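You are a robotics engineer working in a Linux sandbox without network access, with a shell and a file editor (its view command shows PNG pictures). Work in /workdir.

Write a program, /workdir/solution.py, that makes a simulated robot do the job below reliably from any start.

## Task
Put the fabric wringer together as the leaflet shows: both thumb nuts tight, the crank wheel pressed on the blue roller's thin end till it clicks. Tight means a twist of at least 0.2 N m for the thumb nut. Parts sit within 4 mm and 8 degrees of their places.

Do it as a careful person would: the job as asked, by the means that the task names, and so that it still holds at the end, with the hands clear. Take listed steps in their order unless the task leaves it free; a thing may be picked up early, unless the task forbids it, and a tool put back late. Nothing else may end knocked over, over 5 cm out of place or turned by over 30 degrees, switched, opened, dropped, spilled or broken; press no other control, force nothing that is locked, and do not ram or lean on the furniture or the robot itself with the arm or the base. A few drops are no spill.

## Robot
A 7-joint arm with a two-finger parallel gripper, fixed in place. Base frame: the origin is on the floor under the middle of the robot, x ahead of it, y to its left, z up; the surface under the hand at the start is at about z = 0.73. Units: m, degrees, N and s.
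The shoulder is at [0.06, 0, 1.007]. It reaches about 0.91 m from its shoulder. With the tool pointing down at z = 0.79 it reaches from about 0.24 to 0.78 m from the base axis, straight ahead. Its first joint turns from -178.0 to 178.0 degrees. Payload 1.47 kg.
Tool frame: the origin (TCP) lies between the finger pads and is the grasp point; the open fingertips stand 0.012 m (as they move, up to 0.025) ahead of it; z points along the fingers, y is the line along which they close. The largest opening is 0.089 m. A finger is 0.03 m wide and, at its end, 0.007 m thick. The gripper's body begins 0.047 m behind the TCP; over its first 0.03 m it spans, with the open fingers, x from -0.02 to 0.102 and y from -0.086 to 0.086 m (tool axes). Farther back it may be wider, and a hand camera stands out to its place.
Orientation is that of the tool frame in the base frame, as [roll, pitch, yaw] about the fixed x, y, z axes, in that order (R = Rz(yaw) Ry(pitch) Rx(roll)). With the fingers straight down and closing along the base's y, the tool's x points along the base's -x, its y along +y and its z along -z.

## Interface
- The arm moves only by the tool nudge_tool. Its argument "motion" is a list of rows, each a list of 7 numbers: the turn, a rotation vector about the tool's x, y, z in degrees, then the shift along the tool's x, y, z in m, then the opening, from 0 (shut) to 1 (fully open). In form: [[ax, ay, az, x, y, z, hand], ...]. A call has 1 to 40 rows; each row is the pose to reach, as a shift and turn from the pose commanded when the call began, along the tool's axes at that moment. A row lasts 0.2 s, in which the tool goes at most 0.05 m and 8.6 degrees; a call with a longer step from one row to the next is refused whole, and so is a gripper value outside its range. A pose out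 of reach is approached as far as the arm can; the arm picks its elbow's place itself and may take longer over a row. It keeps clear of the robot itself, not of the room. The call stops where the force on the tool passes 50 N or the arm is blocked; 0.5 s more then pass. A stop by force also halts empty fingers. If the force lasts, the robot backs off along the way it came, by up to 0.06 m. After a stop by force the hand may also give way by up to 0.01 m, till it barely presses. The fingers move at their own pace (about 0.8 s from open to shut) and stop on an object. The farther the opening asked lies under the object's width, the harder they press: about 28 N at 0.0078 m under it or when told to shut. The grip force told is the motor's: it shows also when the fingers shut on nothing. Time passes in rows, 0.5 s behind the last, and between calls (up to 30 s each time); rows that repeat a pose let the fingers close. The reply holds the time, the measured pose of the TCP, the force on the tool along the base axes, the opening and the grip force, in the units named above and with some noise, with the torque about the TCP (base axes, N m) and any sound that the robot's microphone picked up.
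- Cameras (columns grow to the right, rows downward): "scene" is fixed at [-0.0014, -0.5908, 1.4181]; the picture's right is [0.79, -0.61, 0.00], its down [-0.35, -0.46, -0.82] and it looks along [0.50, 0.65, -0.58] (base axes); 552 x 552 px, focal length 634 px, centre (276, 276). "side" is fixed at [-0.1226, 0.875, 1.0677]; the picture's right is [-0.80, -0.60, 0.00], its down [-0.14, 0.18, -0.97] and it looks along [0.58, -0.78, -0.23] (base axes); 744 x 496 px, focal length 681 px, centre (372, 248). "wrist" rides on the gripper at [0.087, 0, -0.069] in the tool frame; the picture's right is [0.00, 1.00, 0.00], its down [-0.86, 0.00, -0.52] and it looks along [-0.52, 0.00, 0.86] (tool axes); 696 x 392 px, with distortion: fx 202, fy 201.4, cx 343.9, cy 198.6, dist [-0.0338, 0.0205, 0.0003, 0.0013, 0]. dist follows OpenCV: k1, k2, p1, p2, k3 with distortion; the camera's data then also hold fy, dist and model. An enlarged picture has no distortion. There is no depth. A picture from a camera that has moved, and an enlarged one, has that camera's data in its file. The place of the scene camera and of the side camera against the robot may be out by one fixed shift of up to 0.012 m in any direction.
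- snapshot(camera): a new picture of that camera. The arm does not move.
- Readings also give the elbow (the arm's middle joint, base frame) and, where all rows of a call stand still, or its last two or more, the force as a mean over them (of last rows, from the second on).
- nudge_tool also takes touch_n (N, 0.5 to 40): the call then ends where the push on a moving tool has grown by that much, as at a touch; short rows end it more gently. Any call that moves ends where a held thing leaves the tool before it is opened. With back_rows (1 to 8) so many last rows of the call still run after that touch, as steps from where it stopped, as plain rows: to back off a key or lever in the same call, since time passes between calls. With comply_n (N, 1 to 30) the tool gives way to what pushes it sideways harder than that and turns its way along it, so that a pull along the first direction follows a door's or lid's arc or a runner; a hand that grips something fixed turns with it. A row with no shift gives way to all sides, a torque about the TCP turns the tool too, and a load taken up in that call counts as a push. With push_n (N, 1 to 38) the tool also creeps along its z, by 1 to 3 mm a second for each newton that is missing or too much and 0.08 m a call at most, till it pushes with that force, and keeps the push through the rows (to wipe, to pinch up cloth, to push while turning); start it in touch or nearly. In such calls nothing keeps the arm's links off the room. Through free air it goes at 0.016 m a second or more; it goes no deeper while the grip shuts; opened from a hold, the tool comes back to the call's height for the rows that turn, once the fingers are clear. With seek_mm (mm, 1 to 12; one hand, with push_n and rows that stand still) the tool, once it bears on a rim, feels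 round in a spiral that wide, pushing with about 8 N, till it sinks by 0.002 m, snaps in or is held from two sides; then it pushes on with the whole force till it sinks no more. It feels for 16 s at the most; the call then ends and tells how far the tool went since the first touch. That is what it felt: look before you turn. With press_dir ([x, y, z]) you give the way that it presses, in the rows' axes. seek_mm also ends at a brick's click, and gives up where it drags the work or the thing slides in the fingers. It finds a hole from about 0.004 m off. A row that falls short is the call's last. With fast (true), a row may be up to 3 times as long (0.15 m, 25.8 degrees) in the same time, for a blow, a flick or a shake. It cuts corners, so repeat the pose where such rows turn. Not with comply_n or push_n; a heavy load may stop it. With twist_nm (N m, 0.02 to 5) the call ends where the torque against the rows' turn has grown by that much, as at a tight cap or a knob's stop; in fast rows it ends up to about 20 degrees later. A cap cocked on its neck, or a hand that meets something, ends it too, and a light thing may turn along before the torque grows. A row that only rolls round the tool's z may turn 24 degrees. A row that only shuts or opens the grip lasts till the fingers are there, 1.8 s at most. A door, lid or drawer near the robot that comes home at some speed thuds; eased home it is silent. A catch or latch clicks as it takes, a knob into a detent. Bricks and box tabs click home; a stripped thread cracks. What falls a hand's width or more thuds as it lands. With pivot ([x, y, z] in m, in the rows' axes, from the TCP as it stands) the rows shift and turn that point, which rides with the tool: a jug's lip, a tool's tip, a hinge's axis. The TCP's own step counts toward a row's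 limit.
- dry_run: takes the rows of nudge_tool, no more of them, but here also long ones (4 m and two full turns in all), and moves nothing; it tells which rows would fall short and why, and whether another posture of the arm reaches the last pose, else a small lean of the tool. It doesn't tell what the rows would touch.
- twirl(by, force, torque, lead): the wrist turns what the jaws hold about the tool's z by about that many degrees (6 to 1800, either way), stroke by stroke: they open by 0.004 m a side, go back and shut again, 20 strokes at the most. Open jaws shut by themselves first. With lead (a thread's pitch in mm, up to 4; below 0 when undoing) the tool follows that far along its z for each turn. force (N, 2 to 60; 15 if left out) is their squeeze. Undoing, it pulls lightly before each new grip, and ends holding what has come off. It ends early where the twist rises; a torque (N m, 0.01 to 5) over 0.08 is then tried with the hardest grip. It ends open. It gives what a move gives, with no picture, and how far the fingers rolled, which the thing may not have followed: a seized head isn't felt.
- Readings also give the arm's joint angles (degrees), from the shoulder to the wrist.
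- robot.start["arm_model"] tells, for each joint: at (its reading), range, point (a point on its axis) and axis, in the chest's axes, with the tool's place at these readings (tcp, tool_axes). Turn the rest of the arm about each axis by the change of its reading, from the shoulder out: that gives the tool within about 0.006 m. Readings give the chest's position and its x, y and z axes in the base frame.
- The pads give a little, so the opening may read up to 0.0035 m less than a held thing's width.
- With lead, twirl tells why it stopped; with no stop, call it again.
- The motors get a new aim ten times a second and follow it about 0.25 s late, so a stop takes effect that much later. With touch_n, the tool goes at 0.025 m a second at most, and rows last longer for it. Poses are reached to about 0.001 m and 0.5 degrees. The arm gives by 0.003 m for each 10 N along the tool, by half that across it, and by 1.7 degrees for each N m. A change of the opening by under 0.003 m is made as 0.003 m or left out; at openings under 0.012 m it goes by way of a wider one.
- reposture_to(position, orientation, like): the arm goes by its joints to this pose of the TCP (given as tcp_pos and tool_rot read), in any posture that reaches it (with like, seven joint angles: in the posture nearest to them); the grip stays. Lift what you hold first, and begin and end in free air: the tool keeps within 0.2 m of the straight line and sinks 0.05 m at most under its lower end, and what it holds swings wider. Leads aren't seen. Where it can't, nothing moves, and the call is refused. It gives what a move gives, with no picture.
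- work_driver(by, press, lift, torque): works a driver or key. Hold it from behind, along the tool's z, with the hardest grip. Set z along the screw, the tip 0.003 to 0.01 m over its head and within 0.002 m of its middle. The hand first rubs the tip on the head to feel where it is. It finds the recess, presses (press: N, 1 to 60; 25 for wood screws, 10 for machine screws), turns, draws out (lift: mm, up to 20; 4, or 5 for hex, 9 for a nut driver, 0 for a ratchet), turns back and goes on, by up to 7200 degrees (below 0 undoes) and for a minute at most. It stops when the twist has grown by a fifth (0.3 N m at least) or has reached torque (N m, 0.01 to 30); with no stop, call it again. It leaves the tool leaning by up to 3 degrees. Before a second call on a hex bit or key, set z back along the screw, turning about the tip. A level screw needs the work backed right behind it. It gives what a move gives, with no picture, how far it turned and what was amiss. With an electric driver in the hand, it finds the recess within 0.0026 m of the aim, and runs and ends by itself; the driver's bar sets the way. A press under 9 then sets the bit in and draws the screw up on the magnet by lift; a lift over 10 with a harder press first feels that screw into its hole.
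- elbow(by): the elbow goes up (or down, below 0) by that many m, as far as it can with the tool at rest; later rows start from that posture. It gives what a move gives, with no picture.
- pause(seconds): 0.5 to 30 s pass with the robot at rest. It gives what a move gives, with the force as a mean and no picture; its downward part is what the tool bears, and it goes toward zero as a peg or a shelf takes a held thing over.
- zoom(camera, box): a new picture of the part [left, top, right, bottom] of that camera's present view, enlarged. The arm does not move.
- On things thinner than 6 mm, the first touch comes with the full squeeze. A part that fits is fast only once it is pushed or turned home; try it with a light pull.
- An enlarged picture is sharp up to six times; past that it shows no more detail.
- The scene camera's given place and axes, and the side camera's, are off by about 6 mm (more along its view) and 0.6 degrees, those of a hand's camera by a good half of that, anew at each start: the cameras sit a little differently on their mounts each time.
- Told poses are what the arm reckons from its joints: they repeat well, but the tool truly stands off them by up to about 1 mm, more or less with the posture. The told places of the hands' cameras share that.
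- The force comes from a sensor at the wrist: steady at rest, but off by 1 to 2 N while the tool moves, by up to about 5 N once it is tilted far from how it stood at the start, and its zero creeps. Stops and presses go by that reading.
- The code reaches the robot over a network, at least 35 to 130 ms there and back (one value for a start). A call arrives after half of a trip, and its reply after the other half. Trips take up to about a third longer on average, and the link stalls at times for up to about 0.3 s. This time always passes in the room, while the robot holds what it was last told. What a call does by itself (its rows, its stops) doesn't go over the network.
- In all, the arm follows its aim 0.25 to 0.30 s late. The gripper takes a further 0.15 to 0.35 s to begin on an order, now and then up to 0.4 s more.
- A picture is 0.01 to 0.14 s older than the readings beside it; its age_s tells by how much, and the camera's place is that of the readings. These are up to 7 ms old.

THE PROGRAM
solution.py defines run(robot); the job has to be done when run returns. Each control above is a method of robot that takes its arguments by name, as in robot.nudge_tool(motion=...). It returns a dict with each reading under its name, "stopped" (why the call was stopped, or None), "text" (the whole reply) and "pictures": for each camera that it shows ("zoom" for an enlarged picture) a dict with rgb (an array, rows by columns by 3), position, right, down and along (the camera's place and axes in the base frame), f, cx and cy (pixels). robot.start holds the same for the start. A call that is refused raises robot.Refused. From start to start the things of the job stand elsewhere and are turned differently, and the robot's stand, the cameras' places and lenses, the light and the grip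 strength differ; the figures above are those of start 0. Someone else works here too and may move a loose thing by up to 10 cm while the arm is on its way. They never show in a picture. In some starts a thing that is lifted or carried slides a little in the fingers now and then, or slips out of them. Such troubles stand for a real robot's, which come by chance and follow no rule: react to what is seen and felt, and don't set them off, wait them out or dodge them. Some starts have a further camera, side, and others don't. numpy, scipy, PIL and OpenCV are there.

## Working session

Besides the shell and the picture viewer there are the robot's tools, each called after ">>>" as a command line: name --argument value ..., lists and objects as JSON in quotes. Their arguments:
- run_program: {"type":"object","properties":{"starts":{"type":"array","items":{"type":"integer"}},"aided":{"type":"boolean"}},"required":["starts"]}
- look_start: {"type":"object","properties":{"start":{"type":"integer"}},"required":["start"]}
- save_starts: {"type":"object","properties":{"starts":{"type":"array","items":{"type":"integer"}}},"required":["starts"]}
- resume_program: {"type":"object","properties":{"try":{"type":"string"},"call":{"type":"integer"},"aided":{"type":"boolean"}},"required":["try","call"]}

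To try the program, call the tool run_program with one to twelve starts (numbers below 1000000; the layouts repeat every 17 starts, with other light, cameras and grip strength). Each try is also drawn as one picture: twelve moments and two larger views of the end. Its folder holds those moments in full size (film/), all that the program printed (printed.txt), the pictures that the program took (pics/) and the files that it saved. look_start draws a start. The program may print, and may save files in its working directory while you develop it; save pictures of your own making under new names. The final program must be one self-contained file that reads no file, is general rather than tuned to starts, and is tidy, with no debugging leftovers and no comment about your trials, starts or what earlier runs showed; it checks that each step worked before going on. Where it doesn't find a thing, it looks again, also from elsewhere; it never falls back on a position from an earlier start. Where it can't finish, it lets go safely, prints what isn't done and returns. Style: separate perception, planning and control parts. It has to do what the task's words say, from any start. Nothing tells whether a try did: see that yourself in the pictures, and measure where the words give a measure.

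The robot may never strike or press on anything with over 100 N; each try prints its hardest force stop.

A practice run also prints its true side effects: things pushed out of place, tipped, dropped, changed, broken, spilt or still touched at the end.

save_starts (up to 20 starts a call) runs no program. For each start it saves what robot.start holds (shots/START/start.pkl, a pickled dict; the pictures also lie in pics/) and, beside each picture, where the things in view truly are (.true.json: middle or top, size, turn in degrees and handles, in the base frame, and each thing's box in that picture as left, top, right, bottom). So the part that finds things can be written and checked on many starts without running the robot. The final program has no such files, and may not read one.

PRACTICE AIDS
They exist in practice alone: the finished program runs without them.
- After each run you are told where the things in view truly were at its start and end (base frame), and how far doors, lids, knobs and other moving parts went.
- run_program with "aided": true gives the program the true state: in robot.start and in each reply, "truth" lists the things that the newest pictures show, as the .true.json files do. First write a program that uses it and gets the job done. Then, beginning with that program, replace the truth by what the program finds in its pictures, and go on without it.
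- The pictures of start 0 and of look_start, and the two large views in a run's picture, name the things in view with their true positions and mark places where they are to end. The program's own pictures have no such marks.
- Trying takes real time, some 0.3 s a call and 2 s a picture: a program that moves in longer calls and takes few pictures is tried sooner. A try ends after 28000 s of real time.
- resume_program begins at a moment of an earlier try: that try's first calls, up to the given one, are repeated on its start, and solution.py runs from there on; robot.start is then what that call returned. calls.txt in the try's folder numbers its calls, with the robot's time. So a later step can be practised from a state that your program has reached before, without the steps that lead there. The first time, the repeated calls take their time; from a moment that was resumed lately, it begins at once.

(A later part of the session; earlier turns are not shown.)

```bash
cd /workdir && cat src/00_head.py src/10_geom.py src/20_parts.py
```

```text
"""Assembles the fabric wringer in the order of its leaflet.

Sections: geometry (poses, solids, the parts' drawings), perception (cameras, finding and
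fitting parts), planning (arm model, clearance, choice of grips), control (moves and guarded
moves) and the job itself.  Lengths are in metres unless a table says millimetres.
"""
import functools
import itertools
import math

import cv2
import numpy as np
from scipy import ndimage
from scipy.spatial.transform import Rotation

MM = 0.001
X, Y, Z = np.eye(3)


# ======================================================================================
# Geometry
# ======================================================================================

def turn(axis, degrees):
    """Rotation matrix about an axis."""
    x, y, z = unit(axis)
    cross = np.array([[0, -z, y], [z, 0, -x], [-y, x, 0]])
    angle = math.radians(degrees)
    return np.eye(3) + math.sin(angle) * cross + (1 - math.cos(angle)) * cross @ cross


def unit(v):
    v = np.asarray(v, float)
    return v / max(np.linalg.norm(v), 1e-12)


def pose(position=(0, 0, 0), rotation=None):
    """4 x 4 pose from a position and a rotation matrix."""
    result = np.eye(4)
    result[:3, 3] = position
    if rotation is not None:
        result[:3, :3] = rotation
    return result


def squared(matrix):
    """The rotation matrix nearest to a rounded one."""
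    u, _, v = np.linalg.svd(matrix)
    return u @ v


def spin(axis, degrees):
    """Pose that only turns."""
    return pose(rotation=turn(axis, degrees))


def inverse(p):
    return pose(-p[:3, :3].T @ p[:3, 3], p[:3, :3].T)


def apply(p, points):
    return np.asarray(points, float) @ p[:3, :3].T + p[:3, 3]


def shifted(p, offset):
    """The pose moved by an offset along the base axes."""
    return pose(p[:3, 3] + offset, p[:3, :3])


def twist(values):
    """Small pose from a shift (m) and a rotation vector (radians)."""
    angle = np.linalg.norm(values[3:])
    return pose(values[:3], turn(values[3:], math.degrees(angle)) if angle > 0 else None)


def rotation_vector(rotation):
    return Rotation.from_matrix(rotation).as_rotvec(degrees=True)


def angle_between(a, b):
    return math.degrees(math.acos(np.clip(unit(a) @ unit(b), -1, 1)))


def heading(v):
    return math.degrees(math.atan2(v[1], v[0]))


def wrap(degrees):
    return (degrees + 180) % 360 - 180


def gap_between(a, b):
    """Distance (m) and angle (degrees) between two poses."""
    return (np.linalg.norm(a[:3, 3] - b[:3, 3]),
            np.linalg.norm(rotation_vector(a[:3, :3].T @ b[:3, :3])))


def aligning(a, b):
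    """The least rotation that takes direction a to direction b."""
    axis = np.cross(a, b)
    if np.linalg.norm(axis) < 1e-9:
        axis = np.cross(a, X if abs(unit(a)[0]) < 0.9 else Y)
    return turn(axis, angle_between(a, b))


def between(waypoints, stride, swing):
    """Poses along straight pieces through the waypoints, at most a stride and a swing apart."""
    poses = [waypoints[0]]
    for a, b in zip(waypoints, waypoints[1:]):
        distance, angle = gap_between(a, b)
        count = max(1, math.ceil(max(distance / stride, angle / swing) - 1e-6))
        axis = rotation_vector(a[:3, :3].T @ b[:3, :3])
        poses += [pose(a[:3, 3] + (b[:3, 3] - a[:3, 3]) * s, a[:3, :3] @ turn(axis, angle * s))
                  for s in np.arange(1, count + 1) / count]
    return poses


def downward(yaw):
    """Tool rotation with the fingers straight down and the hand camera toward that heading."""
    return turn(Z, yaw) @ turn(X, 180)


class Solid:
    """A body made of boxes and of cylinders along its z, with flat marks drawn on it.

    All in millimetres: a box is (x0, x1, y0, y1, z0, z1), a cylinder (x, y, radius, z0, z1),
    a line two points, a ring (x, y, radius, z).  Plain boxes and cylinders take up room but
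    have no edges worth looking for.  Of a ribbed body only the outline and the marks count.
    """

    def __init__(self, boxes=(), cylinders=(), lines=(), rings=(), plain_boxes=(),
                 plain_cylinders=(), ribbed=False):
        self.ribbed = ribbed
        corners = np.array([*boxes, *plain_boxes], float).reshape(-1, 3, 2) * MM
        self.low, self.high = corners.min(axis=2), corners.max(axis=2)
        self.cylinders = np.array([*cylinders, *plain_cylinders], float).reshape(-1, 5) * MM
        self.cylinders[:, 3:].sort(axis=1)
        self.edged_boxes, self.edged_cylinders = len(boxes), len(cylinders)
        self.lines = np.array(lines, float).reshape(-1, 2, 3) * MM
        self.rings = np.array(rings, float).reshape(-1, 4) * MM
        c = self.cylinders
        lows = np.vstack([self.low, np.c_[c[:, :2] - c[:, 2:3], c[:, 3]]])
        highs = np.vstack([self.high, np.c_[c[:, :2] + c[:, 2:3], c[:, 4]]])
        self.bounds = np.array([lows.min(axis=0), highs.max(axis=0)])
        self.middle = self.bounds.mean(axis=0)
        self.radius = np.linalg.norm(self.bounds[1] - self.middle)
        self.corners = np.array(list(itertools.product(*self.bounds.T)))
        circle = np.array([turn(Z, a)[0] for a in range(0, 360, 20)])
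        self.hulls = [np.array(list(itertools.product(*box))) for box in corners]
        self.hulls += [np.vstack([circle * r + (x, y, z) for z in ends]) for x, y, r, *ends in c]

    def cast(self, eye, rays):
        """Depth along each ray to the first face that it hits, and a code for that face."""
        depth = np.full(len(rays), np.inf)
        face = np.full(len(rays), -1)
        rays = np.where(np.abs(rays) < 1e-12, 1e-12, rays)
        for low, high in zip(self.low, self.high):
            a, b = (low - eye) / rays, (high - eye) / rays
            near = np.minimum(a, b)
            enter = near.max(axis=1)
            hit = (enter < np.maximum(a, b).min(axis=1)) & (enter > 0) & (enter < depth)
            depth[hit], face[hit] = enter[hit], near[hit].argmax(axis=1)
        flat = (rays[:, :2] ** 2).sum(axis=1)
        for x, y, radius, z0, z1 in self.cylinders:
            offset = eye[:2] - (x, y)
            half = rays[:, :2] @ offset / flat
            square = half ** 2 - (offset @ offset - radius ** 2) / flat
            root = np.sqrt(np.maximum(square, 0))
            a, b = (z0 - eye[2]) / rays[:, 2], (z1 - eye[2]) / rays[:, 2]
            side, cap = -half - root, np.minimum(a, b)
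            enter = np.maximum(side, cap)
            hit = ((square > 0) & (enter < np.minimum(root - half, np.maximum(a, b)))
                   & (enter > 0) & (enter < depth))
            depth[hit], face[hit] = enter[hit], np.where(side > cap, 3, 2)[hit]
        return depth, face

    def distance(self, points):
        """Signed distance of each point from the body."""
        best = np.full(len(points), np.inf)
        for low, high in zip(self.low, self.high):
            out = np.maximum(low - points, points - high)
            best = np.minimum(best, np.linalg.norm(np.maximum(out, 0), axis=1)
                              + np.minimum(out.max(axis=1), 0))
        for x, y, radius, z0, z1 in self.cylinders:
            a = np.hypot(points[:, 0] - x, points[:, 1] - y) - radius
            b = np.maximum(z0 - points[:, 2], points[:, 2] - z1)
            best = np.minimum(best, np.hypot(np.maximum(a, 0), np.maximum(b, 0))
                              + np.minimum(np.maximum(a, b), 0))
        return best

    def edges(self, eye, step):
        """Points and tangents of the edges seen from the eye, and which are on the outline."""
        segments, circles = [(a, b, True) for a, b in self.lines], [(*r, True) for r in self.rings]
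        for low, high in zip(self.low[:self.edged_boxes], self.high):
            for axis, (a, b) in itertools.product(range(3), itertools.product((0, 1), repeat=2)):
                start = np.where(np.roll([0, a, b], axis), high, low)
                segments.append((start, np.where(np.arange(3) == axis, high, start), False))
        for x, y, radius, z0, z1 in self.cylinders[:self.edged_cylinders]:
            circles += [(x, y, radius, z0, False), (x, y, radius, z1, False)]
            away = math.hypot(eye[0] - x, eye[1] - y)
            for sign in (-1, 1) if away > radius else ():
                a = math.atan2(eye[1] - y, eye[0] - x) + sign * math.acos(radius / away)
                at = (x + radius * math.cos(a), y + radius * math.sin(a))
                segments.append((np.array([*at, z0]), np.array([*at, z1]), False))
        points, tangents, marks = [], [], []
        for a, b, mark in segments:
            count = max(1, round(np.linalg.norm(b - a) / step))
            points.append(a + np.outer((np.arange(count) + 0.5) / count, b - a))
            tangents.append(np.tile(unit(b - a), (count, 1)))
            marks.append(np.full(count, mark))
        for x, y, radius, z, mark in circles:
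            count = max(12, round(2 * math.pi * radius / step))
            a = np.arange(count) * 2 * math.pi / count
            points.append(np.c_[x + radius * np.cos(a), y + radius * np.sin(a), np.full(count, z)])
            tangents.append(np.c_[-np.sin(a), np.cos(a), np.zeros(count)])
            marks.append(np.full(count, mark))
        points, tangents, marks = np.vstack(points), np.vstack(tangents), np.concatenate(marks)

        # An edge shows where the rays just to either side of it end on different faces.
        rays = points - eye
        length = np.linalg.norm(rays, axis=1)
        side = np.cross(rays, tangents)
        side *= 0.004 * MM / (np.linalg.norm(side, axis=1, keepdims=True) + 1e-12)
        (left, left_face), (right, right_face) = (
            self.cast(eye, (rays + s) / length[:, None]) for s in (side, -side))
        outline = np.isinf(left) | np.isinf(right)
        stepped = np.abs(np.minimum(left, 9) - np.minimum(right, 9)) > MM
        differ = outline if self.ribbed else stepped | (left_face != right_face)
        seen = (np.minimum(left, right) > length - 0.8 * MM) & (marks | differ)
        return points[seen], tangents[seen], outline[seen]

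    def skin(self, step):
        """Points spread over the surface."""
        def steps(a, b):
            return np.linspace(a, b, max(2, math.ceil((b - a) / step) + 1))

        points = []
        for low, high in zip(self.low, self.high):
            grid = np.stack(np.meshgrid(*map(steps, low, high)), axis=-1).reshape(-1, 3)
            points.append(grid[(np.isclose(grid, low) | np.isclose(grid, high)).any(axis=1)])
        for x, y, radius, z0, z1 in self.cylinders:
            loops = [(radius, z) for z in steps(z0, z1)]
            loops += [(r, z) for r in steps(0, radius)[:-1] for z in (z0, z1)]
            for r, z in loops:
                a = steps(0, 2 * math.pi * r)[1:] / max(r, 1e-9)
                points.append(np.c_[x + r * np.cos(a), y + r * np.sin(a), np.full(len(a), z)])
        points = np.vstack(points)
        return points[self.distance(points) > -0.2 * MM]


# ======================================================================================
# The parts and the hand, drawn in millimetres
# ======================================================================================

ENDS = (1, -1)
UPRIGHT, LYING, HALF_TURN, END_FOR_END = np.eye(4), spin(Y, 90), spin(Z, 180), spin(X, 180)
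FULL_OPENING = 0.0888
BASE_PLATE = (-121, 121, -58, 58, 0, 13)
ARROWS = [pair for e in ENDS for pair in itertools.combinations(
    [(39.7, e * 36.5, 14.3), (39.7, e * 55.4, 14.3), (90, e * 46, 14.3)], 2)]
THIN_END = (0, 0, 5, 118.5, 137.5)


def frame_solid(*boxes):
    """Origin under the base's middle, x along the rollers toward the red arrows."""
    boxes = list(boxes)
    for e, s in itertools.product(ENDS, ENDS):
        cheek = (e * 98.2, e * 111.5)
        boxes += [(*cheek, s * 8.3, s * 26.6, 14, 134), (*cheek, s * 26.6, s * 56.8, 14, 64.5),
                  (*cheek, s * 26.6, s * 38.4, 64.5, 75.6), (*cheek, s * 52.4, s * 56.8, 64.5, 75.5),
                  (e * 30.3, e * 81.2, s * 29.3, s * 32.1, 14, 18.6)]
    for e in ENDS:
        boxes += [(e * 94.1, e * 115.6, -15.8, 15.8, 14, 27.3),
                  (e * 81.2, e * 84, -32.1, 32.1, 14, 18.6)]
    studs = [(e * 105, e * 17.5, 3, 134, 158.8) for e in ENDS]
    return Solid(boxes, studs, ARROWS, plain_boxes=[BASE_PLATE])


def slider_solid(*peg):
    """A bearing or a pressure block: a core that runs in a cheek's slot, between two flanges."""
    flanges = [(e * 7.85, e * 10.35, -14.8, 14.8, 0, 18) for e in ENDS]
    return Solid([*flanges, (-7.85, 7.85, -7.1, 7.1, 0, 18)], peg)


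def roller_solid(*thin_end):
    collars = [(0, 0, 11, e * 86.1, e * 90.6) for e in ENDS]
    return Solid(cylinders=[(0, 0, 18, -74.7, 74.7), (0, 0, 7, -118.5, 118.5), *collars, *thin_end])


def fingertip(opening):
    """How far the fingertips stand ahead of the TCP: the fingers swing on arcs."""
    return math.sqrt(0.055 ** 2 - (0.035465 - (FULL_OPENING - opening) / 2) ** 2) - 0.030


@functools.lru_cache
def hand_solid(opening):
    """The room that the gripper and its camera take up, in the tool frame."""
    half, tip = opening / 2 / MM, fingertip(opening) / MM
    boxes = [(-25, 25, -50, 50, -70, -47), (-37.5, 37.5, -50, 50, -154, -70),
             (-55, -31, -17, 17, -121, -84), (72, 98, -22, 22, -103, -69),
             (98, 107, -22, 22, -97, -80), (35, 84, -22, 22, -128, -98)]
    for e in ENDS:
        boxes += [(-15, 15, e * half, e * (half + 7), tip - 39, tip),
                  (-11, 11, e * (half + 7), e * (half + 12), tip - 39, tip - 8),
                  (-18, 18, e * (half + 5), e * (half + 18), tip - 54, tip - 39),
                  (-18, 18, e * 30, e * max(half + 33, 55), -99, tip - 54)]
    return Solid(plain_boxes=boxes, plain_cylinders=[(0, 0, 37.5, -154, -200)])


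@functools.lru_cache
def hand_skin(opening):
    fine, coarse = (hand_solid(opening).skin(step * MM) for step in (2.5, 6))
    return np.vstack([fine[fine[:, 2] > fingertip(opening) - 0.02], coarse])


class Kind:
    """A sort of part.

    across: its width between the fingers.  rests: the ways in which it may lie on a table, the
    usual one first.  likenesses: the turns after which it is as good as before.  patch: for a
    long part, the length, width and height of its coloured top.  mark: what tells its ends apart.
    cradle: what it is laid out on.  room: the space to keep clear of, if more than the solid.
    """

    def __init__(self, name, solid, colour, across, rests, likenesses=(), patch=None, mark=None,
                 cradle=None, room=None):
        self.name, self.solid, self.colour, self.across = name, solid, colour, across * MM
        self.mark, self.cradle, self.room = mark, cradle, room or solid
        hull = np.vstack(self.room.hulls)
        self.rests = [shifted(rest, -Z * apply(rest, hull)[:, 2].min()) for rest in rests]
        self.round = not len(solid.low)
        self.reversible = bool(likenesses)
        self.likenesses = [like @ spin(Z, roll) for like in (UPRIGHT, *likenesses)
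                           for roll in range(0, 360, 10 if self.round else 360)]
        self.patch = None if patch is None else np.array(patch) * MM
        self.skin = self.room.skin(6 * MM)


def cradle_solid(half_length, height):
    chocks = [(e * (half_length - 18), e * half_length, -22, 22, 0, height) for e in ENDS]
    return Solid(plain_boxes=[(-half_length, half_length, -26, 26, 0, 6), *chocks])


FRAME = Kind("frame", frame_solid(), "green", 14, [UPRIGHT], patch=(242, 116, 14),
             mark=Solid(lines=ARROWS, plain_boxes=[BASE_PLATE]))
CAPPED_FRAME = Kind("frame", frame_solid((-121, 121, -28, 28, 134, 146)), "green", 14, [UPRIGHT])
PAN_RIM = [pair for e in ENDS for pair in (((-74, e * 25.9, 16), (74, e * 25.9, 16)),
                                           ((e * 77.7, -22, 16), (e * 77.7, 22, 16)))]
PAN = Kind("drip pan", Solid([(-79.5, 79.5, -27.7, 27.7, 0, 16)], lines=PAN_RIM), "steel", 56,
           [UPRIGHT], [HALF_TURN], patch=(159, 55, 16))
BAR = Kind("top bar", Solid([(-121, 121, -28, 28, 0, 12)],
                            rings=[(e * 105, e * 17.5, 3.8, 12) for e in ENDS]),
           "wood", 56, [UPRIGHT], [HALF_TURN], patch=(242, 56, 12))
BLUE_ROLLER = Kind("blue roller", roller_solid(THIN_END), "blue", 35.6, [LYING],
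                   patch=(150, 36, 25), mark=Solid(cylinders=[THIN_END]),
                   cradle=cradle_solid(112, 34))
WHITE_ROLLER = Kind("white roller", roller_solid(), "white", 35.6, [LYING], [END_FOR_END],
                    patch=(150, 36, 25), cradle=cradle_solid(112, 34))
ROD = Kind("guide rod", Solid(cylinders=[(0, 0, 6, -115.5, 115.5),
                                         *[(0, 0, 8.7, e * 115.5, e * 121) for e in ENDS]]),
           "steel", 11.6, [LYING], [END_FOR_END], patch=(242, 12, 18), cradle=cradle_solid(86, 26))
BEARING = Kind("bearing", slider_solid(), "brass", 21, [UPRIGHT, LYING, spin(X, 90)], [HALF_TURN])
BLOCK = Kind("pressure block", slider_solid((0, 0, 3.85, 18, 26)), "black", 21,
             [UPRIGHT, LYING, spin(X, 90), spin(X, 145), spin(Y, 130)], [HALF_TURN])
SPRING = Kind("spring", Solid(cylinders=[(0, 0, 6.65, 1.2, 18.8)],
                              rings=[(0, 0, 4.6, z) for z in (1.2, 18.8)], ribbed=True),
              "red", 13.6, [UPRIGHT, LYING], [shifted(END_FOR_END, 20 * MM * Z)],
              room=Solid(plain_cylinders=[(0, 0, 6.8, 0, 20)]))
NUT = Kind("thumb nut", Solid(cylinders=[(0, 0, 13.7, 4.8, 14.9), (0, 0, 7, 0, 4.8)],
                              rings=[(0, 0, 3.2, z) for z in (0, 14.9)]), "brass", 28,
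           [spin(Y, tilt) for tilt in (0, 35, 60, 90, 180)])
WHEEL = Kind("crank wheel", Solid(cylinders=[(0, 0, 27.3, 19.2, 30.8), (0, 0, 13.75, 0, 19.2)]),
             "red", 55.6, [spin(Y, tilt) for tilt in (0, 55)],
             room=Solid(plain_cylinders=[(0, 0, 27.8, 19.2, 56), (0, 0, 13.75, 0, 19.2)]))
LONG_KINDS = [PAN, BAR, BLUE_ROLLER, WHITE_ROLLER, ROD]
SMALL_KINDS = [WHEEL, BEARING, NUT, BLOCK, SPRING]
```

```bash
cd /workdir && cat src/30_view.py src/32_find.py
```

```text
# ======================================================================================
# Perception
# ======================================================================================

class Camera:
    """A pinhole camera; eye is its pose, with x to the picture's right and y down."""

    def __init__(self, eye, focal, centre, size):
        self.eye, self.focal = eye, focal
        self.centre, self.size = np.array(centre, float), np.array(size, int)

    def pixels(self, in_camera):
        return self.centre + self.focal * in_camera[..., :2] / np.maximum(in_camera[..., 2:], MM)

    def project(self, points):
        return self.pixels(apply(inverse(self.eye), points))

    def level(self, height):
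        """Homography from the level plane at that height to the array of pixels."""
        lens = np.diag([self.focal, self.focal, 1.0])
        lens[:2, 2] = self.centre - 0.5
        return lens @ (inverse(self.eye) @ pose(height * Z))[:3, [0, 1, 3]]

    def ground(self, column, row, height):
        """The point at that height which shows at a pixel."""
        x, y, w = np.linalg.solve(self.level(height), [column, row, 1])
        return np.array([x / w, y / w, height])

    def scale(self, point):
        """Pixels per metre at a point."""
        return self.focal / max(apply(inverse(self.eye), point)[2], 0.02)

    def shows(self, pixels, border=4):
        return ((pixels > border) & (pixels < self.size - border)).all(axis=-1)

    def window(self, point, radius, size):
        """A camera in the same place that shows only the surroundings of a point."""
        ray = point - self.eye[:3, 3]
        eye = pose(self.eye[:3, 3], aligning(self.eye[:3, 2], ray) @ self.eye[:3, :3])
        return Camera(eye, size / 2 / radius * np.linalg.norm(ray), [size / 2] * 2, [size] * 2)

    def redraw(self, image, camera, height):
        """What another camera would see of this one's image, were all in it at that height."""
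        homography = camera.level(height) @ np.linalg.inv(self.level(height))
        return cv2.warpPerspective(image, homography, tuple(camera.size))

    def silhouette(self, *bodies):
        """Mask of the pixels that these (solid, pose) pairs cover."""
        mask = np.zeros(self.size[::-1], np.uint8)
        for solid, where in bodies:
            to_camera = inverse(self.eye) @ where
            for hull in solid.hulls:
                points = apply(to_camera, hull)
                if points[:, 2].min() > 0.01:
                    corners = ((self.pixels(points) - 0.5) * 8).astype(np.int32)
                    cv2.fillConvexPoly(mask, cv2.convexHull(corners), 1, shift=3)
        return mask


def ramp(values, low, high):
    return np.clip((values - low) / (high - low), 0, 1)


class View(Camera):
    """A picture without distortion.

    mount corrects the place that is told for its camera.  balance is the table's colour in an
    earlier picture, which stands in when this one shows too little of the table.
    """

    def __init__(self, picture, mount=np.eye(4), balance=None):
        self.rgb = np.asarray(picture["rgb"])
        axes = squared(np.array([picture["right"], picture["down"], picture["along"]]).T)
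        self.told = pose(picture["position"], axes)
        super().__init__(self.told @ inverse(mount), picture["f"], (picture["cx"], picture["cy"]),
                         self.rgb.shape[1::-1])
        self.tones = cv2.GaussianBlur(np.log(self.rgb.astype(np.float32) + 25), (0, 0), 0.9)
        self.smooth = cv2.GaussianBlur(self.rgb, (0, 0), 0.8)
        red, green, blue = np.log(self.smooth.astype(np.float32) + 8).transpose(2, 0, 1)
        self.hues = warm, cold, _ = np.array([red - green, blue - green, green])
        beige = (np.abs(warm - 0.15) < 0.2) & (np.abs(cold + 0.4) < 0.28) & (green > 4.2)
        if balance is None or beige.mean() > 0.35:
            balance = np.median(self.hues[:, beige | (not beige.any())], axis=1)
        self.balance = balance

    def colours(self):
        """How much each pixel looks like each material, judged against the table's own colour."""
        warm, cold, light = self.hues - self.balance[:, None, None]
        around = cv2.resize(ndimage.median_filter(light[::12, ::12], 9), tuple(self.size))
        glint = ramp(light - np.maximum(around, 0), 0.15, 0.3) * (self.smooth[..., 0] > 245)
        plain = ramp(np.abs(warm), 0.25, 0.17)
        grey = plain * ramp(cold, 0.04, 0.11) * ramp(cold, 0.42, 0.34)
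        return {
            "green": ramp(warm, -0.13, -0.25) * ramp(cold, 0.35, 0.25),
            "red": ramp(warm, 0.3, 0.5),
            "blue": ramp(cold, 0.25, 0.38) * ramp(light, -0.2, -0.4),
            "brass": np.maximum(ramp(cold, -0.28, -0.48) * ramp(warm, 0.6, 0.45), glint),
            "black": plain * ramp(light - np.maximum(around, -0.3), -0.45, -0.75)
                     * ramp(cold, -0.3, -0.1),
            "steel": grey * ramp(light, -1.3, -1.0),
            "white": grey * ramp(light, -0.35, -0.05),
            "wood": ramp(warm - cold, 0.05, 0.15) * ramp(cold, -0.5, -0.4) * ramp(warm, 0.4, 0.3)
                    * ramp(light, -0.6, -0.35),
            "table": ramp(np.hypot(warm, cold), 0.25, 0.15) * ramp(light, -0.8, -0.55),
        }

    def layers(self):
        return np.dstack([self.tones, 0.3 * self.colours["red"].astype(np.float32)])

    def find_edges(self, pixels, normals, reach, by_red):
        """Offset along each normal of the likeliest edge within reach, and its contrast.

        by_red: the points at which only a change from red to not red counts.
        """
        offsets = np.arange(-reach - 1.5, reach + 1.6, 0.5)
        tangents = normals[:, ::-1] * (1, -1)
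        line = pixels[:, None] + offsets[:, None] * normals[:, None] - 0.5
        profile = np.mean([cv2.remap(self.layers, (line + k * tangents[:, None]).astype(np.float32),
                                     None, cv2.INTER_LINEAR, borderMode=cv2.BORDER_REPLICATE)
                           for k in (-1.5, 0, 1.5)], axis=0)
        profile *= np.where(by_red[:, None, None], (0, 0, 0, 1), (1, 1, 1, 0))
        slope = np.linalg.norm(profile[:, 4:] - profile[:, :-4], axis=2)
        before, here, after = slope[:, :-2], slope[:, 1:-1], slope[:, 2:]
        offsets = offsets[3:-3]
        merit = np.where((here >= after) & (here > before),
                         np.sqrt(here) * np.exp(-(offsets / reach) ** 2), 0)
        best = np.arange(len(pixels)), merit.argmax(axis=1)
        bend = np.minimum(before[best] - 2 * here[best] + after[best], -1e-9)
        return (offsets[best[1]] + np.clip(0.25 * (before[best] - after[best]) / bend, -0.5, 0.5),
                np.where(merit[best] > 0, here[best], 0))


class Unknown:
    """A pose to be measured: a guess, and how far off it may be (mm and degrees, own axes)."""

    def __init__(self, guess, spread):
        self.guess = guess
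        self.spread = np.array(spread, float) * np.repeat([MM, math.radians(1)], 3)
        self.deviation = np.zeros(6)

    @property
    def pose(self):
        return self.guess @ twist(self.deviation * self.spread)


class Sighting:
    """A solid in a view.  The chain of poses, known or not, leads from the camera to the solid."""

    def __init__(self, view, solid, *chain, screens=()):
        self.view, self.solid, self.chain, self.screens = view, solid, chain, screens
        self.sample()

    @classmethod
    def of(cls, view, solid, *chain, **options):
        """A sighting whose chain starts at the base frame."""
        return cls(view, solid, inverse(view.eye), *chain, **options)

    def links(self):
        poses = [link.pose if isinstance(link, Unknown) else link for link in self.chain]
        return list(itertools.accumulate(poses, np.matmul))

    def sample(self):
        """Picks the edge points that are in the picture and not behind one of the screens."""
        to_camera = self.links()[-1]
        self.scale = self.view.focal / max(apply(to_camera, self.solid.middle)[2], 0.05)
        step = max(3 / self.scale, self.solid.radius / 60)
        points, tangents, outline = self.solid.edges(inverse(to_camera)[:3, 3], step)
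        in_camera = apply(to_camera, points)
        pixels = self.view.pixels(in_camera)
        rays = in_camera / np.linalg.norm(in_camera, axis=1, keepdims=True)
        keep = (self.view.shows(pixels) & (in_camera[:, 2] > 0.02)
                & (np.abs((tangents @ to_camera[:3, :3].T * rays).sum(axis=1)) < 0.97))
        for solid, where in self.screens:
            local = inverse(where) @ self.view.eye
            depth = solid.cast(local[:3, 3], rays[keep] @ local[:3, :3].T)[0]
            keep[keep] = depth > np.linalg.norm(in_camera[keep], axis=1) - 1.0 * MM
        self.share = keep.sum() / max(len(keep), 1)
        self.points, self.tangents, self.outline = points[keep], tangents[keep], outline[keep]
        self.by_red = self.outline & self.solid.ribbed

    def trace(self):
        """Camera-frame points, pixels and picture normals of the edge points."""
        to_camera = self.links()[-1]
        points = apply(to_camera, self.points)
        pixels = self.view.pixels(points)
        along = self.view.pixels(apply(to_camera, self.points + 0.1 * MM * self.tangents)) - pixels
        along /= np.linalg.norm(along, axis=1, keepdims=True) + 1e-12
        return points, pixels, along[:, ::-1] * (-1, 1)

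    def equations(self, unknowns, reach):
        """How the unknowns move each edge point, how far it has to go, and its weight."""
        points, pixels, normals = self.trace()
        reach = min(max(2.0, reach * self.scale), 45)
        offsets, contrast = self.view.find_edges(pixels, normals, reach, self.by_red)
        slant = (normals * points[:, :2]).sum(axis=1) / points[:, 2]
        pull = self.view.focal * np.c_[normals, -slant] / points[:, 2:]
        rows = np.zeros((len(points), len(unknowns), 6))
        for link, to_camera in zip(self.chain, self.links()):
            if isinstance(link, Unknown):
                local, lever = pull @ to_camera[:3, :3], apply(inverse(to_camera), points)
                rows[:, unknowns.index(link)] = np.c_[local, np.cross(lever, local)] * link.spread
        return (rows.reshape(len(points), -1) / reach, offsets / reach,
                np.clip(contrast / 0.15, 0, 1) ** 2)

    def support(self):
        """The share of its edges that the picture shows, among those of the worst direction."""
        if len(self.points) < 12:
            return 0.0
        _, pixels, normals = self.trace()
        slack = max(1.2, (1.2 if self.solid.ribbed else 0.6) * MM * self.scale)
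        offsets, contrast = self.view.find_edges(pixels, normals, 2 * slack, self.by_red)
        found = np.clip(contrast / 0.1, 0, 1) * (np.abs(offsets) < slack)
        directions = np.linalg.eigh(normals.T @ normals)[1]
        weights = (normals @ directions).T ** 4 * (1 + self.outline)
        return float((weights @ found / (weights.sum(axis=1) + 1)).min())


def fit(sightings, reach):
    """Moves the unknown poses till the solids' edges lie on the pictures' edges."""
    unknowns = list({id(link): link for s in sightings for link in s.chain
                     if isinstance(link, Unknown)}.values())
    finest = (2.0 if sightings[0].solid.ribbed else 0.6) * MM
    for stage, span in enumerate(np.geomspace(reach, min(reach, finest), 6)):
        if stage == 3:
            for sighting in sightings:
                sighting.sample()
        blocks = [s.equations(unknowns, span) for s in sightings if len(s.points) > 3]
        if not blocks:
            return
        rows, offsets, trust = (np.concatenate(part) for part in zip(*blocks))
        deviations = np.concatenate([u.deviation for u in unknowns])
        change = np.zeros(len(deviations))
        for _ in range(6):
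            weights = 2 * trust / (1 + ((offsets - rows @ change) / 0.35) ** 2) ** 2
            change = np.linalg.solve(rows.T @ (rows * weights[:, None]) + np.eye(len(change)),
                                     rows.T @ (weights * offsets) - deviations)
        for unknown, step in zip(unknowns, change.reshape(-1, 6)):
            unknown.deviation = unknown.deviation + step


class Item:
    """A part that has been seen somewhere, and how sure that is."""

    def __init__(self, kind, where, merit=1.0):
        self.kind, self.pose, self.merit = kind, where, merit
        self.share = 1.0

    @property
    def body(self):
        return self.kind.solid, self.pose

    @property
    def middle(self):
        return apply(self.pose, self.kind.solid.middle)

    def surroundings(self, margin):
        """The corners of a box around it."""
        solid = self.kind.solid
        return apply(self.pose, solid.corners + margin * np.sign(solid.corners - solid.middle))

    def nearest_likeness(self, other):
        """Of the poses that look just like its own, the one turned least from another pose."""
        same = max((self.pose @ like for like in self.kind.likenesses),
                   key=lambda p: np.trace(p[:3, :3].T @ other[:3, :3]))
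        if self.kind.round:
            return pose(same[:3, 3], aligning(other[:3, 2], same[:3, 2]) @ other[:3, :3])
        return same

    def clashes(self, other):
        """Whether the two can't both be there."""
        return min(a.kind.solid.distance(apply(inverse(a.pose), [b.middle]))[0]
                   for a, b in ((self, other), (other, self))) < 7 * MM


def refine(item, views, spread, reach, screens=None):
    """The item fitted to the views; spread is along the base axes, x turned to its length."""
    length = item.pose[:3, 2 if item.kind.round else 0]
    anchor = pose(item.middle, turn(Z, heading(length)))
    unknown, held = Unknown(anchor, spread), inverse(anchor) @ item.pose
    sightings = [Sighting.of(view, item.kind.solid, unknown, held, screens=hiding)
                 for view, hiding in zip(views, screens or [()] * len(views))]
    fit(sightings, reach)
    item = Item(item.kind, unknown.pose @ held, min(s.support() for s in sightings))
    item.share = max(s.share for s in sightings)
    return item


def peaks(image, floor, gap, most):
    """Column and row of the highest spots of an image."""
    tops = np.argwhere((image > floor) & (image == ndimage.maximum_filter(image, 2 * gap + 1)))
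    found = []
    for top in sorted(tops, key=lambda at: -image[tuple(at)]):
        if all(np.abs(top[::-1] - other).max() > gap for other in found):
            found.append(top[::-1])
    return found[:most]


def overhead(centre, yaw, span, grain):
    """A camera far above a point, whose pixels are squares of that grain on the table."""
    size = round(span / grain)
    return Camera(pose(centre + 10 * Z, downward(yaw)), 10 / grain, [size / 2] * 2, [size] * 2)


def stamp(mask, rim):
    """Weights that give the mean of an image within a mask less the mean just around it."""
    around = cv2.dilate(mask, np.ones((2 * rim + 3,) * 2)) - cv2.dilate(mask, np.ones((3, 3)))
    return (mask / max(mask.sum(), 1) - around / max(around.sum(), 1)).astype(np.float32)


def long_guesses(view, kind, colour, centre, span):
    """Poses at which a patch of the part's colour, length and width shows around a centre."""
    grain = 2.5 * MM
    length, width, height = kind.patch
    centre = centre + height * Z
    colour = cv2.GaussianBlur(colour, (0, 0), max(0.3, 0.4 * grain * view.scale(centre)))
    inner = 2 * np.round(kind.patch[:2] / grain / 2).astype(int) + 1
    found = []
    for yaw in range(0, 180, 3):
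        camera = overhead(centre, yaw, span, grain)
        top = view.redraw(colour, camera, centre[2])
        within, outer = (cv2.boxFilter(top, -1, tuple(s), normalize=False)
                         for s in (inner, inner + 8))
        match = within / inner.prod() - (outer - within) / ((inner + 8).prod() - inner.prod())
        for _ in range(3):
            _, merit, _, (column, row) = cv2.minMaxLoc(match)
            found.append((merit, pose(camera.ground(column, row, centre[2]), turn(Z, yaw))))
            cv2.rectangle(match, (column - inner[0], row - inner[1] - 3),
                          (column + inner[0], row + inner[1] + 3), 0, -1)
    best = []
    for merit, where in sorted(found, key=lambda f: -f[0]):
        offsets = [np.abs(apply(inverse(other), where[:3, 3])) for other in best]
        if merit > 0.25 and all(x > 0.6 * length or y > width + 0.01 for x, y, _ in offsets):
            best.append(where)
    rest = pose(rotation=kind.rests[0][:3, :3]) if kind.round else pose(-height * Z)
    flips = [UPRIGHT] if kind.reversible else [UPRIGHT, HALF_TURN]
    return [slid @ flip @ rest for where in best[:4] for flip in flips
            for slid in slides(view, kind, colour, where, rest)]


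def slides(view, kind, colour, where, rest):
    """A long part's guess moved along its length, where a patch of colour places it worst."""
    if kind is not FRAME:
        return [where @ pose(slide * MM * X) for slide in (0, -7, 7)]
    options = [where @ pose(slide * MM * X) for slide in range(-48, 49, 6)]
    return [max(options, key=lambda at: colour_match(view, Item(kind, at @ rest), colour))]


def small_guesses(view, kind, colour, spot, height):
    """The resting poses near a spot whose silhouettes match the coloured pixels best."""
    size, margin = 72, 12
    camera = view.window(spot, 1.2 * kind.solid.radius + 12 * MM, size)
    blur = 0.4 * view.scale(spot) / camera.scale(spot)
    patch = view.redraw(cv2.GaussianBlur(colour, (0, 0), max(0.3, blur)), camera, spot[2])
    found = []
    for rest in kind.rests:
        level = abs(rest[2, 2]) > 0.99
        matches = []
        for yaw in range(0, 180 if level else 360, 400 if level and kind.round else 12):
            where = pose(height * Z, turn(Z, yaw)) @ rest
            middle = apply(where, kind.solid.middle)
            where = shifted(where, camera.ground(*camera.centre - 0.5, middle[2]) - middle)
            mask = camera.silhouette((kind.solid, where))[margin:-margin, margin:-margin]
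            _, merit, _, at = cv2.minMaxLoc(cv2.matchTemplate(patch, stamp(mask, 2), cv2.TM_CCORR))
            moved = camera.ground(*(camera.centre - 0.5 + at - margin), middle[2])
            matches.append((merit, shifted(where, moved - apply(where, kind.solid.middle))))
        found.append(max(matches, key=lambda m: m[0]))
    floor = max(0.3, 0.85 * max(merit for merit, _ in found))
    return [where for merit, where in found if merit > floor]


def colour_match(view, item, colour):
    """How much more of its colour the item's silhouette has than what lies just around it."""
    solid = item.kind.solid
    if item.kind.patch is not None and item.kind.round:
        solid = Solid(cylinders=solid.cylinders[:1] / MM)
    rim = max(2, round(2.5 * MM * view.scale(item.middle)))
    return float((stamp(view.silhouette((solid, item.pose)), rim) * colour).sum())


def find(view, kinds, centre, span, known=(), hints=()):
    """Parts of these kinds on the surface around a centre, likeliest first.

    known: bodies that are already accounted for and may hide things.  hints: items to try too.
    """
    taken = cv2.dilate(view.silhouette(*known), np.ones((3, 3)))
    found = []
    for kind in kinds:
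        colour = view.colours[kind.colour] * (1 - taken)
        if kind.patch is not None:
            guesses = long_guesses(view, kind, colour, centre, span)
            spread, reach = (5, 5, 6 if kind is FRAME else 2, 0, 0, 3), 7 * MM
        else:
            guesses = [where for spot in colour_spots(view, kind, colour, centre, span)
                       for where in small_guesses(view, kind, colour, spot, centre[2])]
            spread, reach = (3, 3, 3, 3, 3, 8), 2.5 * MM
        for where in guesses + [hint.pose for hint in hints if hint.kind is kind]:
            item = refine(Item(kind, where), [view], spread, reach, [known])
            item.merit = math.sqrt(item.merit * item.share * max(0, colour_match(view, item, colour)))
            if kind.mark:
                mark = Sighting.of(view, kind.mark, item.pose, screens=known)
                item.merit *= 0.7 + 0.3 * (mark.support() if mark.share > 0.5 else 0.5)
            elif kind.patch is None and where[2, 2] < 0.99:
                item.merit *= 0.93
            found.append(item)
    return sifted(found)


def colour_spots(view, kind, colour, centre, span):
    """Places on the table with a spot of the part's colour and about its size."""
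    grain, height = 2 * MM, centre[2] + kind.solid.middle[2]
    camera = overhead(centre, 0, span, grain)
    radius = 0.5 * kind.solid.radius / grain
    blur = max(0.3, 0.4 * grain * view.scale(centre))
    top, table = (view.redraw(cv2.GaussianBlur(c, (0, 0), blur), camera, height)
                  for c in (colour, view.colours["table"]))
    spots = cv2.GaussianBlur(top, (0, 0), 0.8 * radius) - cv2.GaussianBlur(top, (0, 0), 3 * radius)
    spots *= cv2.GaussianBlur(table, (0, 0), 3 * radius) > 0.15
    return [camera.ground(*at, height) for at in peaks(spots, 0.2, round(2 * radius), 8)]


def sifted(items, floor=0.4):
    """The likely items, best first, less those that clash with a better one."""
    kept = []
    for item in sorted(items, key=lambda i: -i.merit):
        if item.merit > floor and not any(item.clashes(other) for other in kept):
            kept.append(item)
    return kept
```

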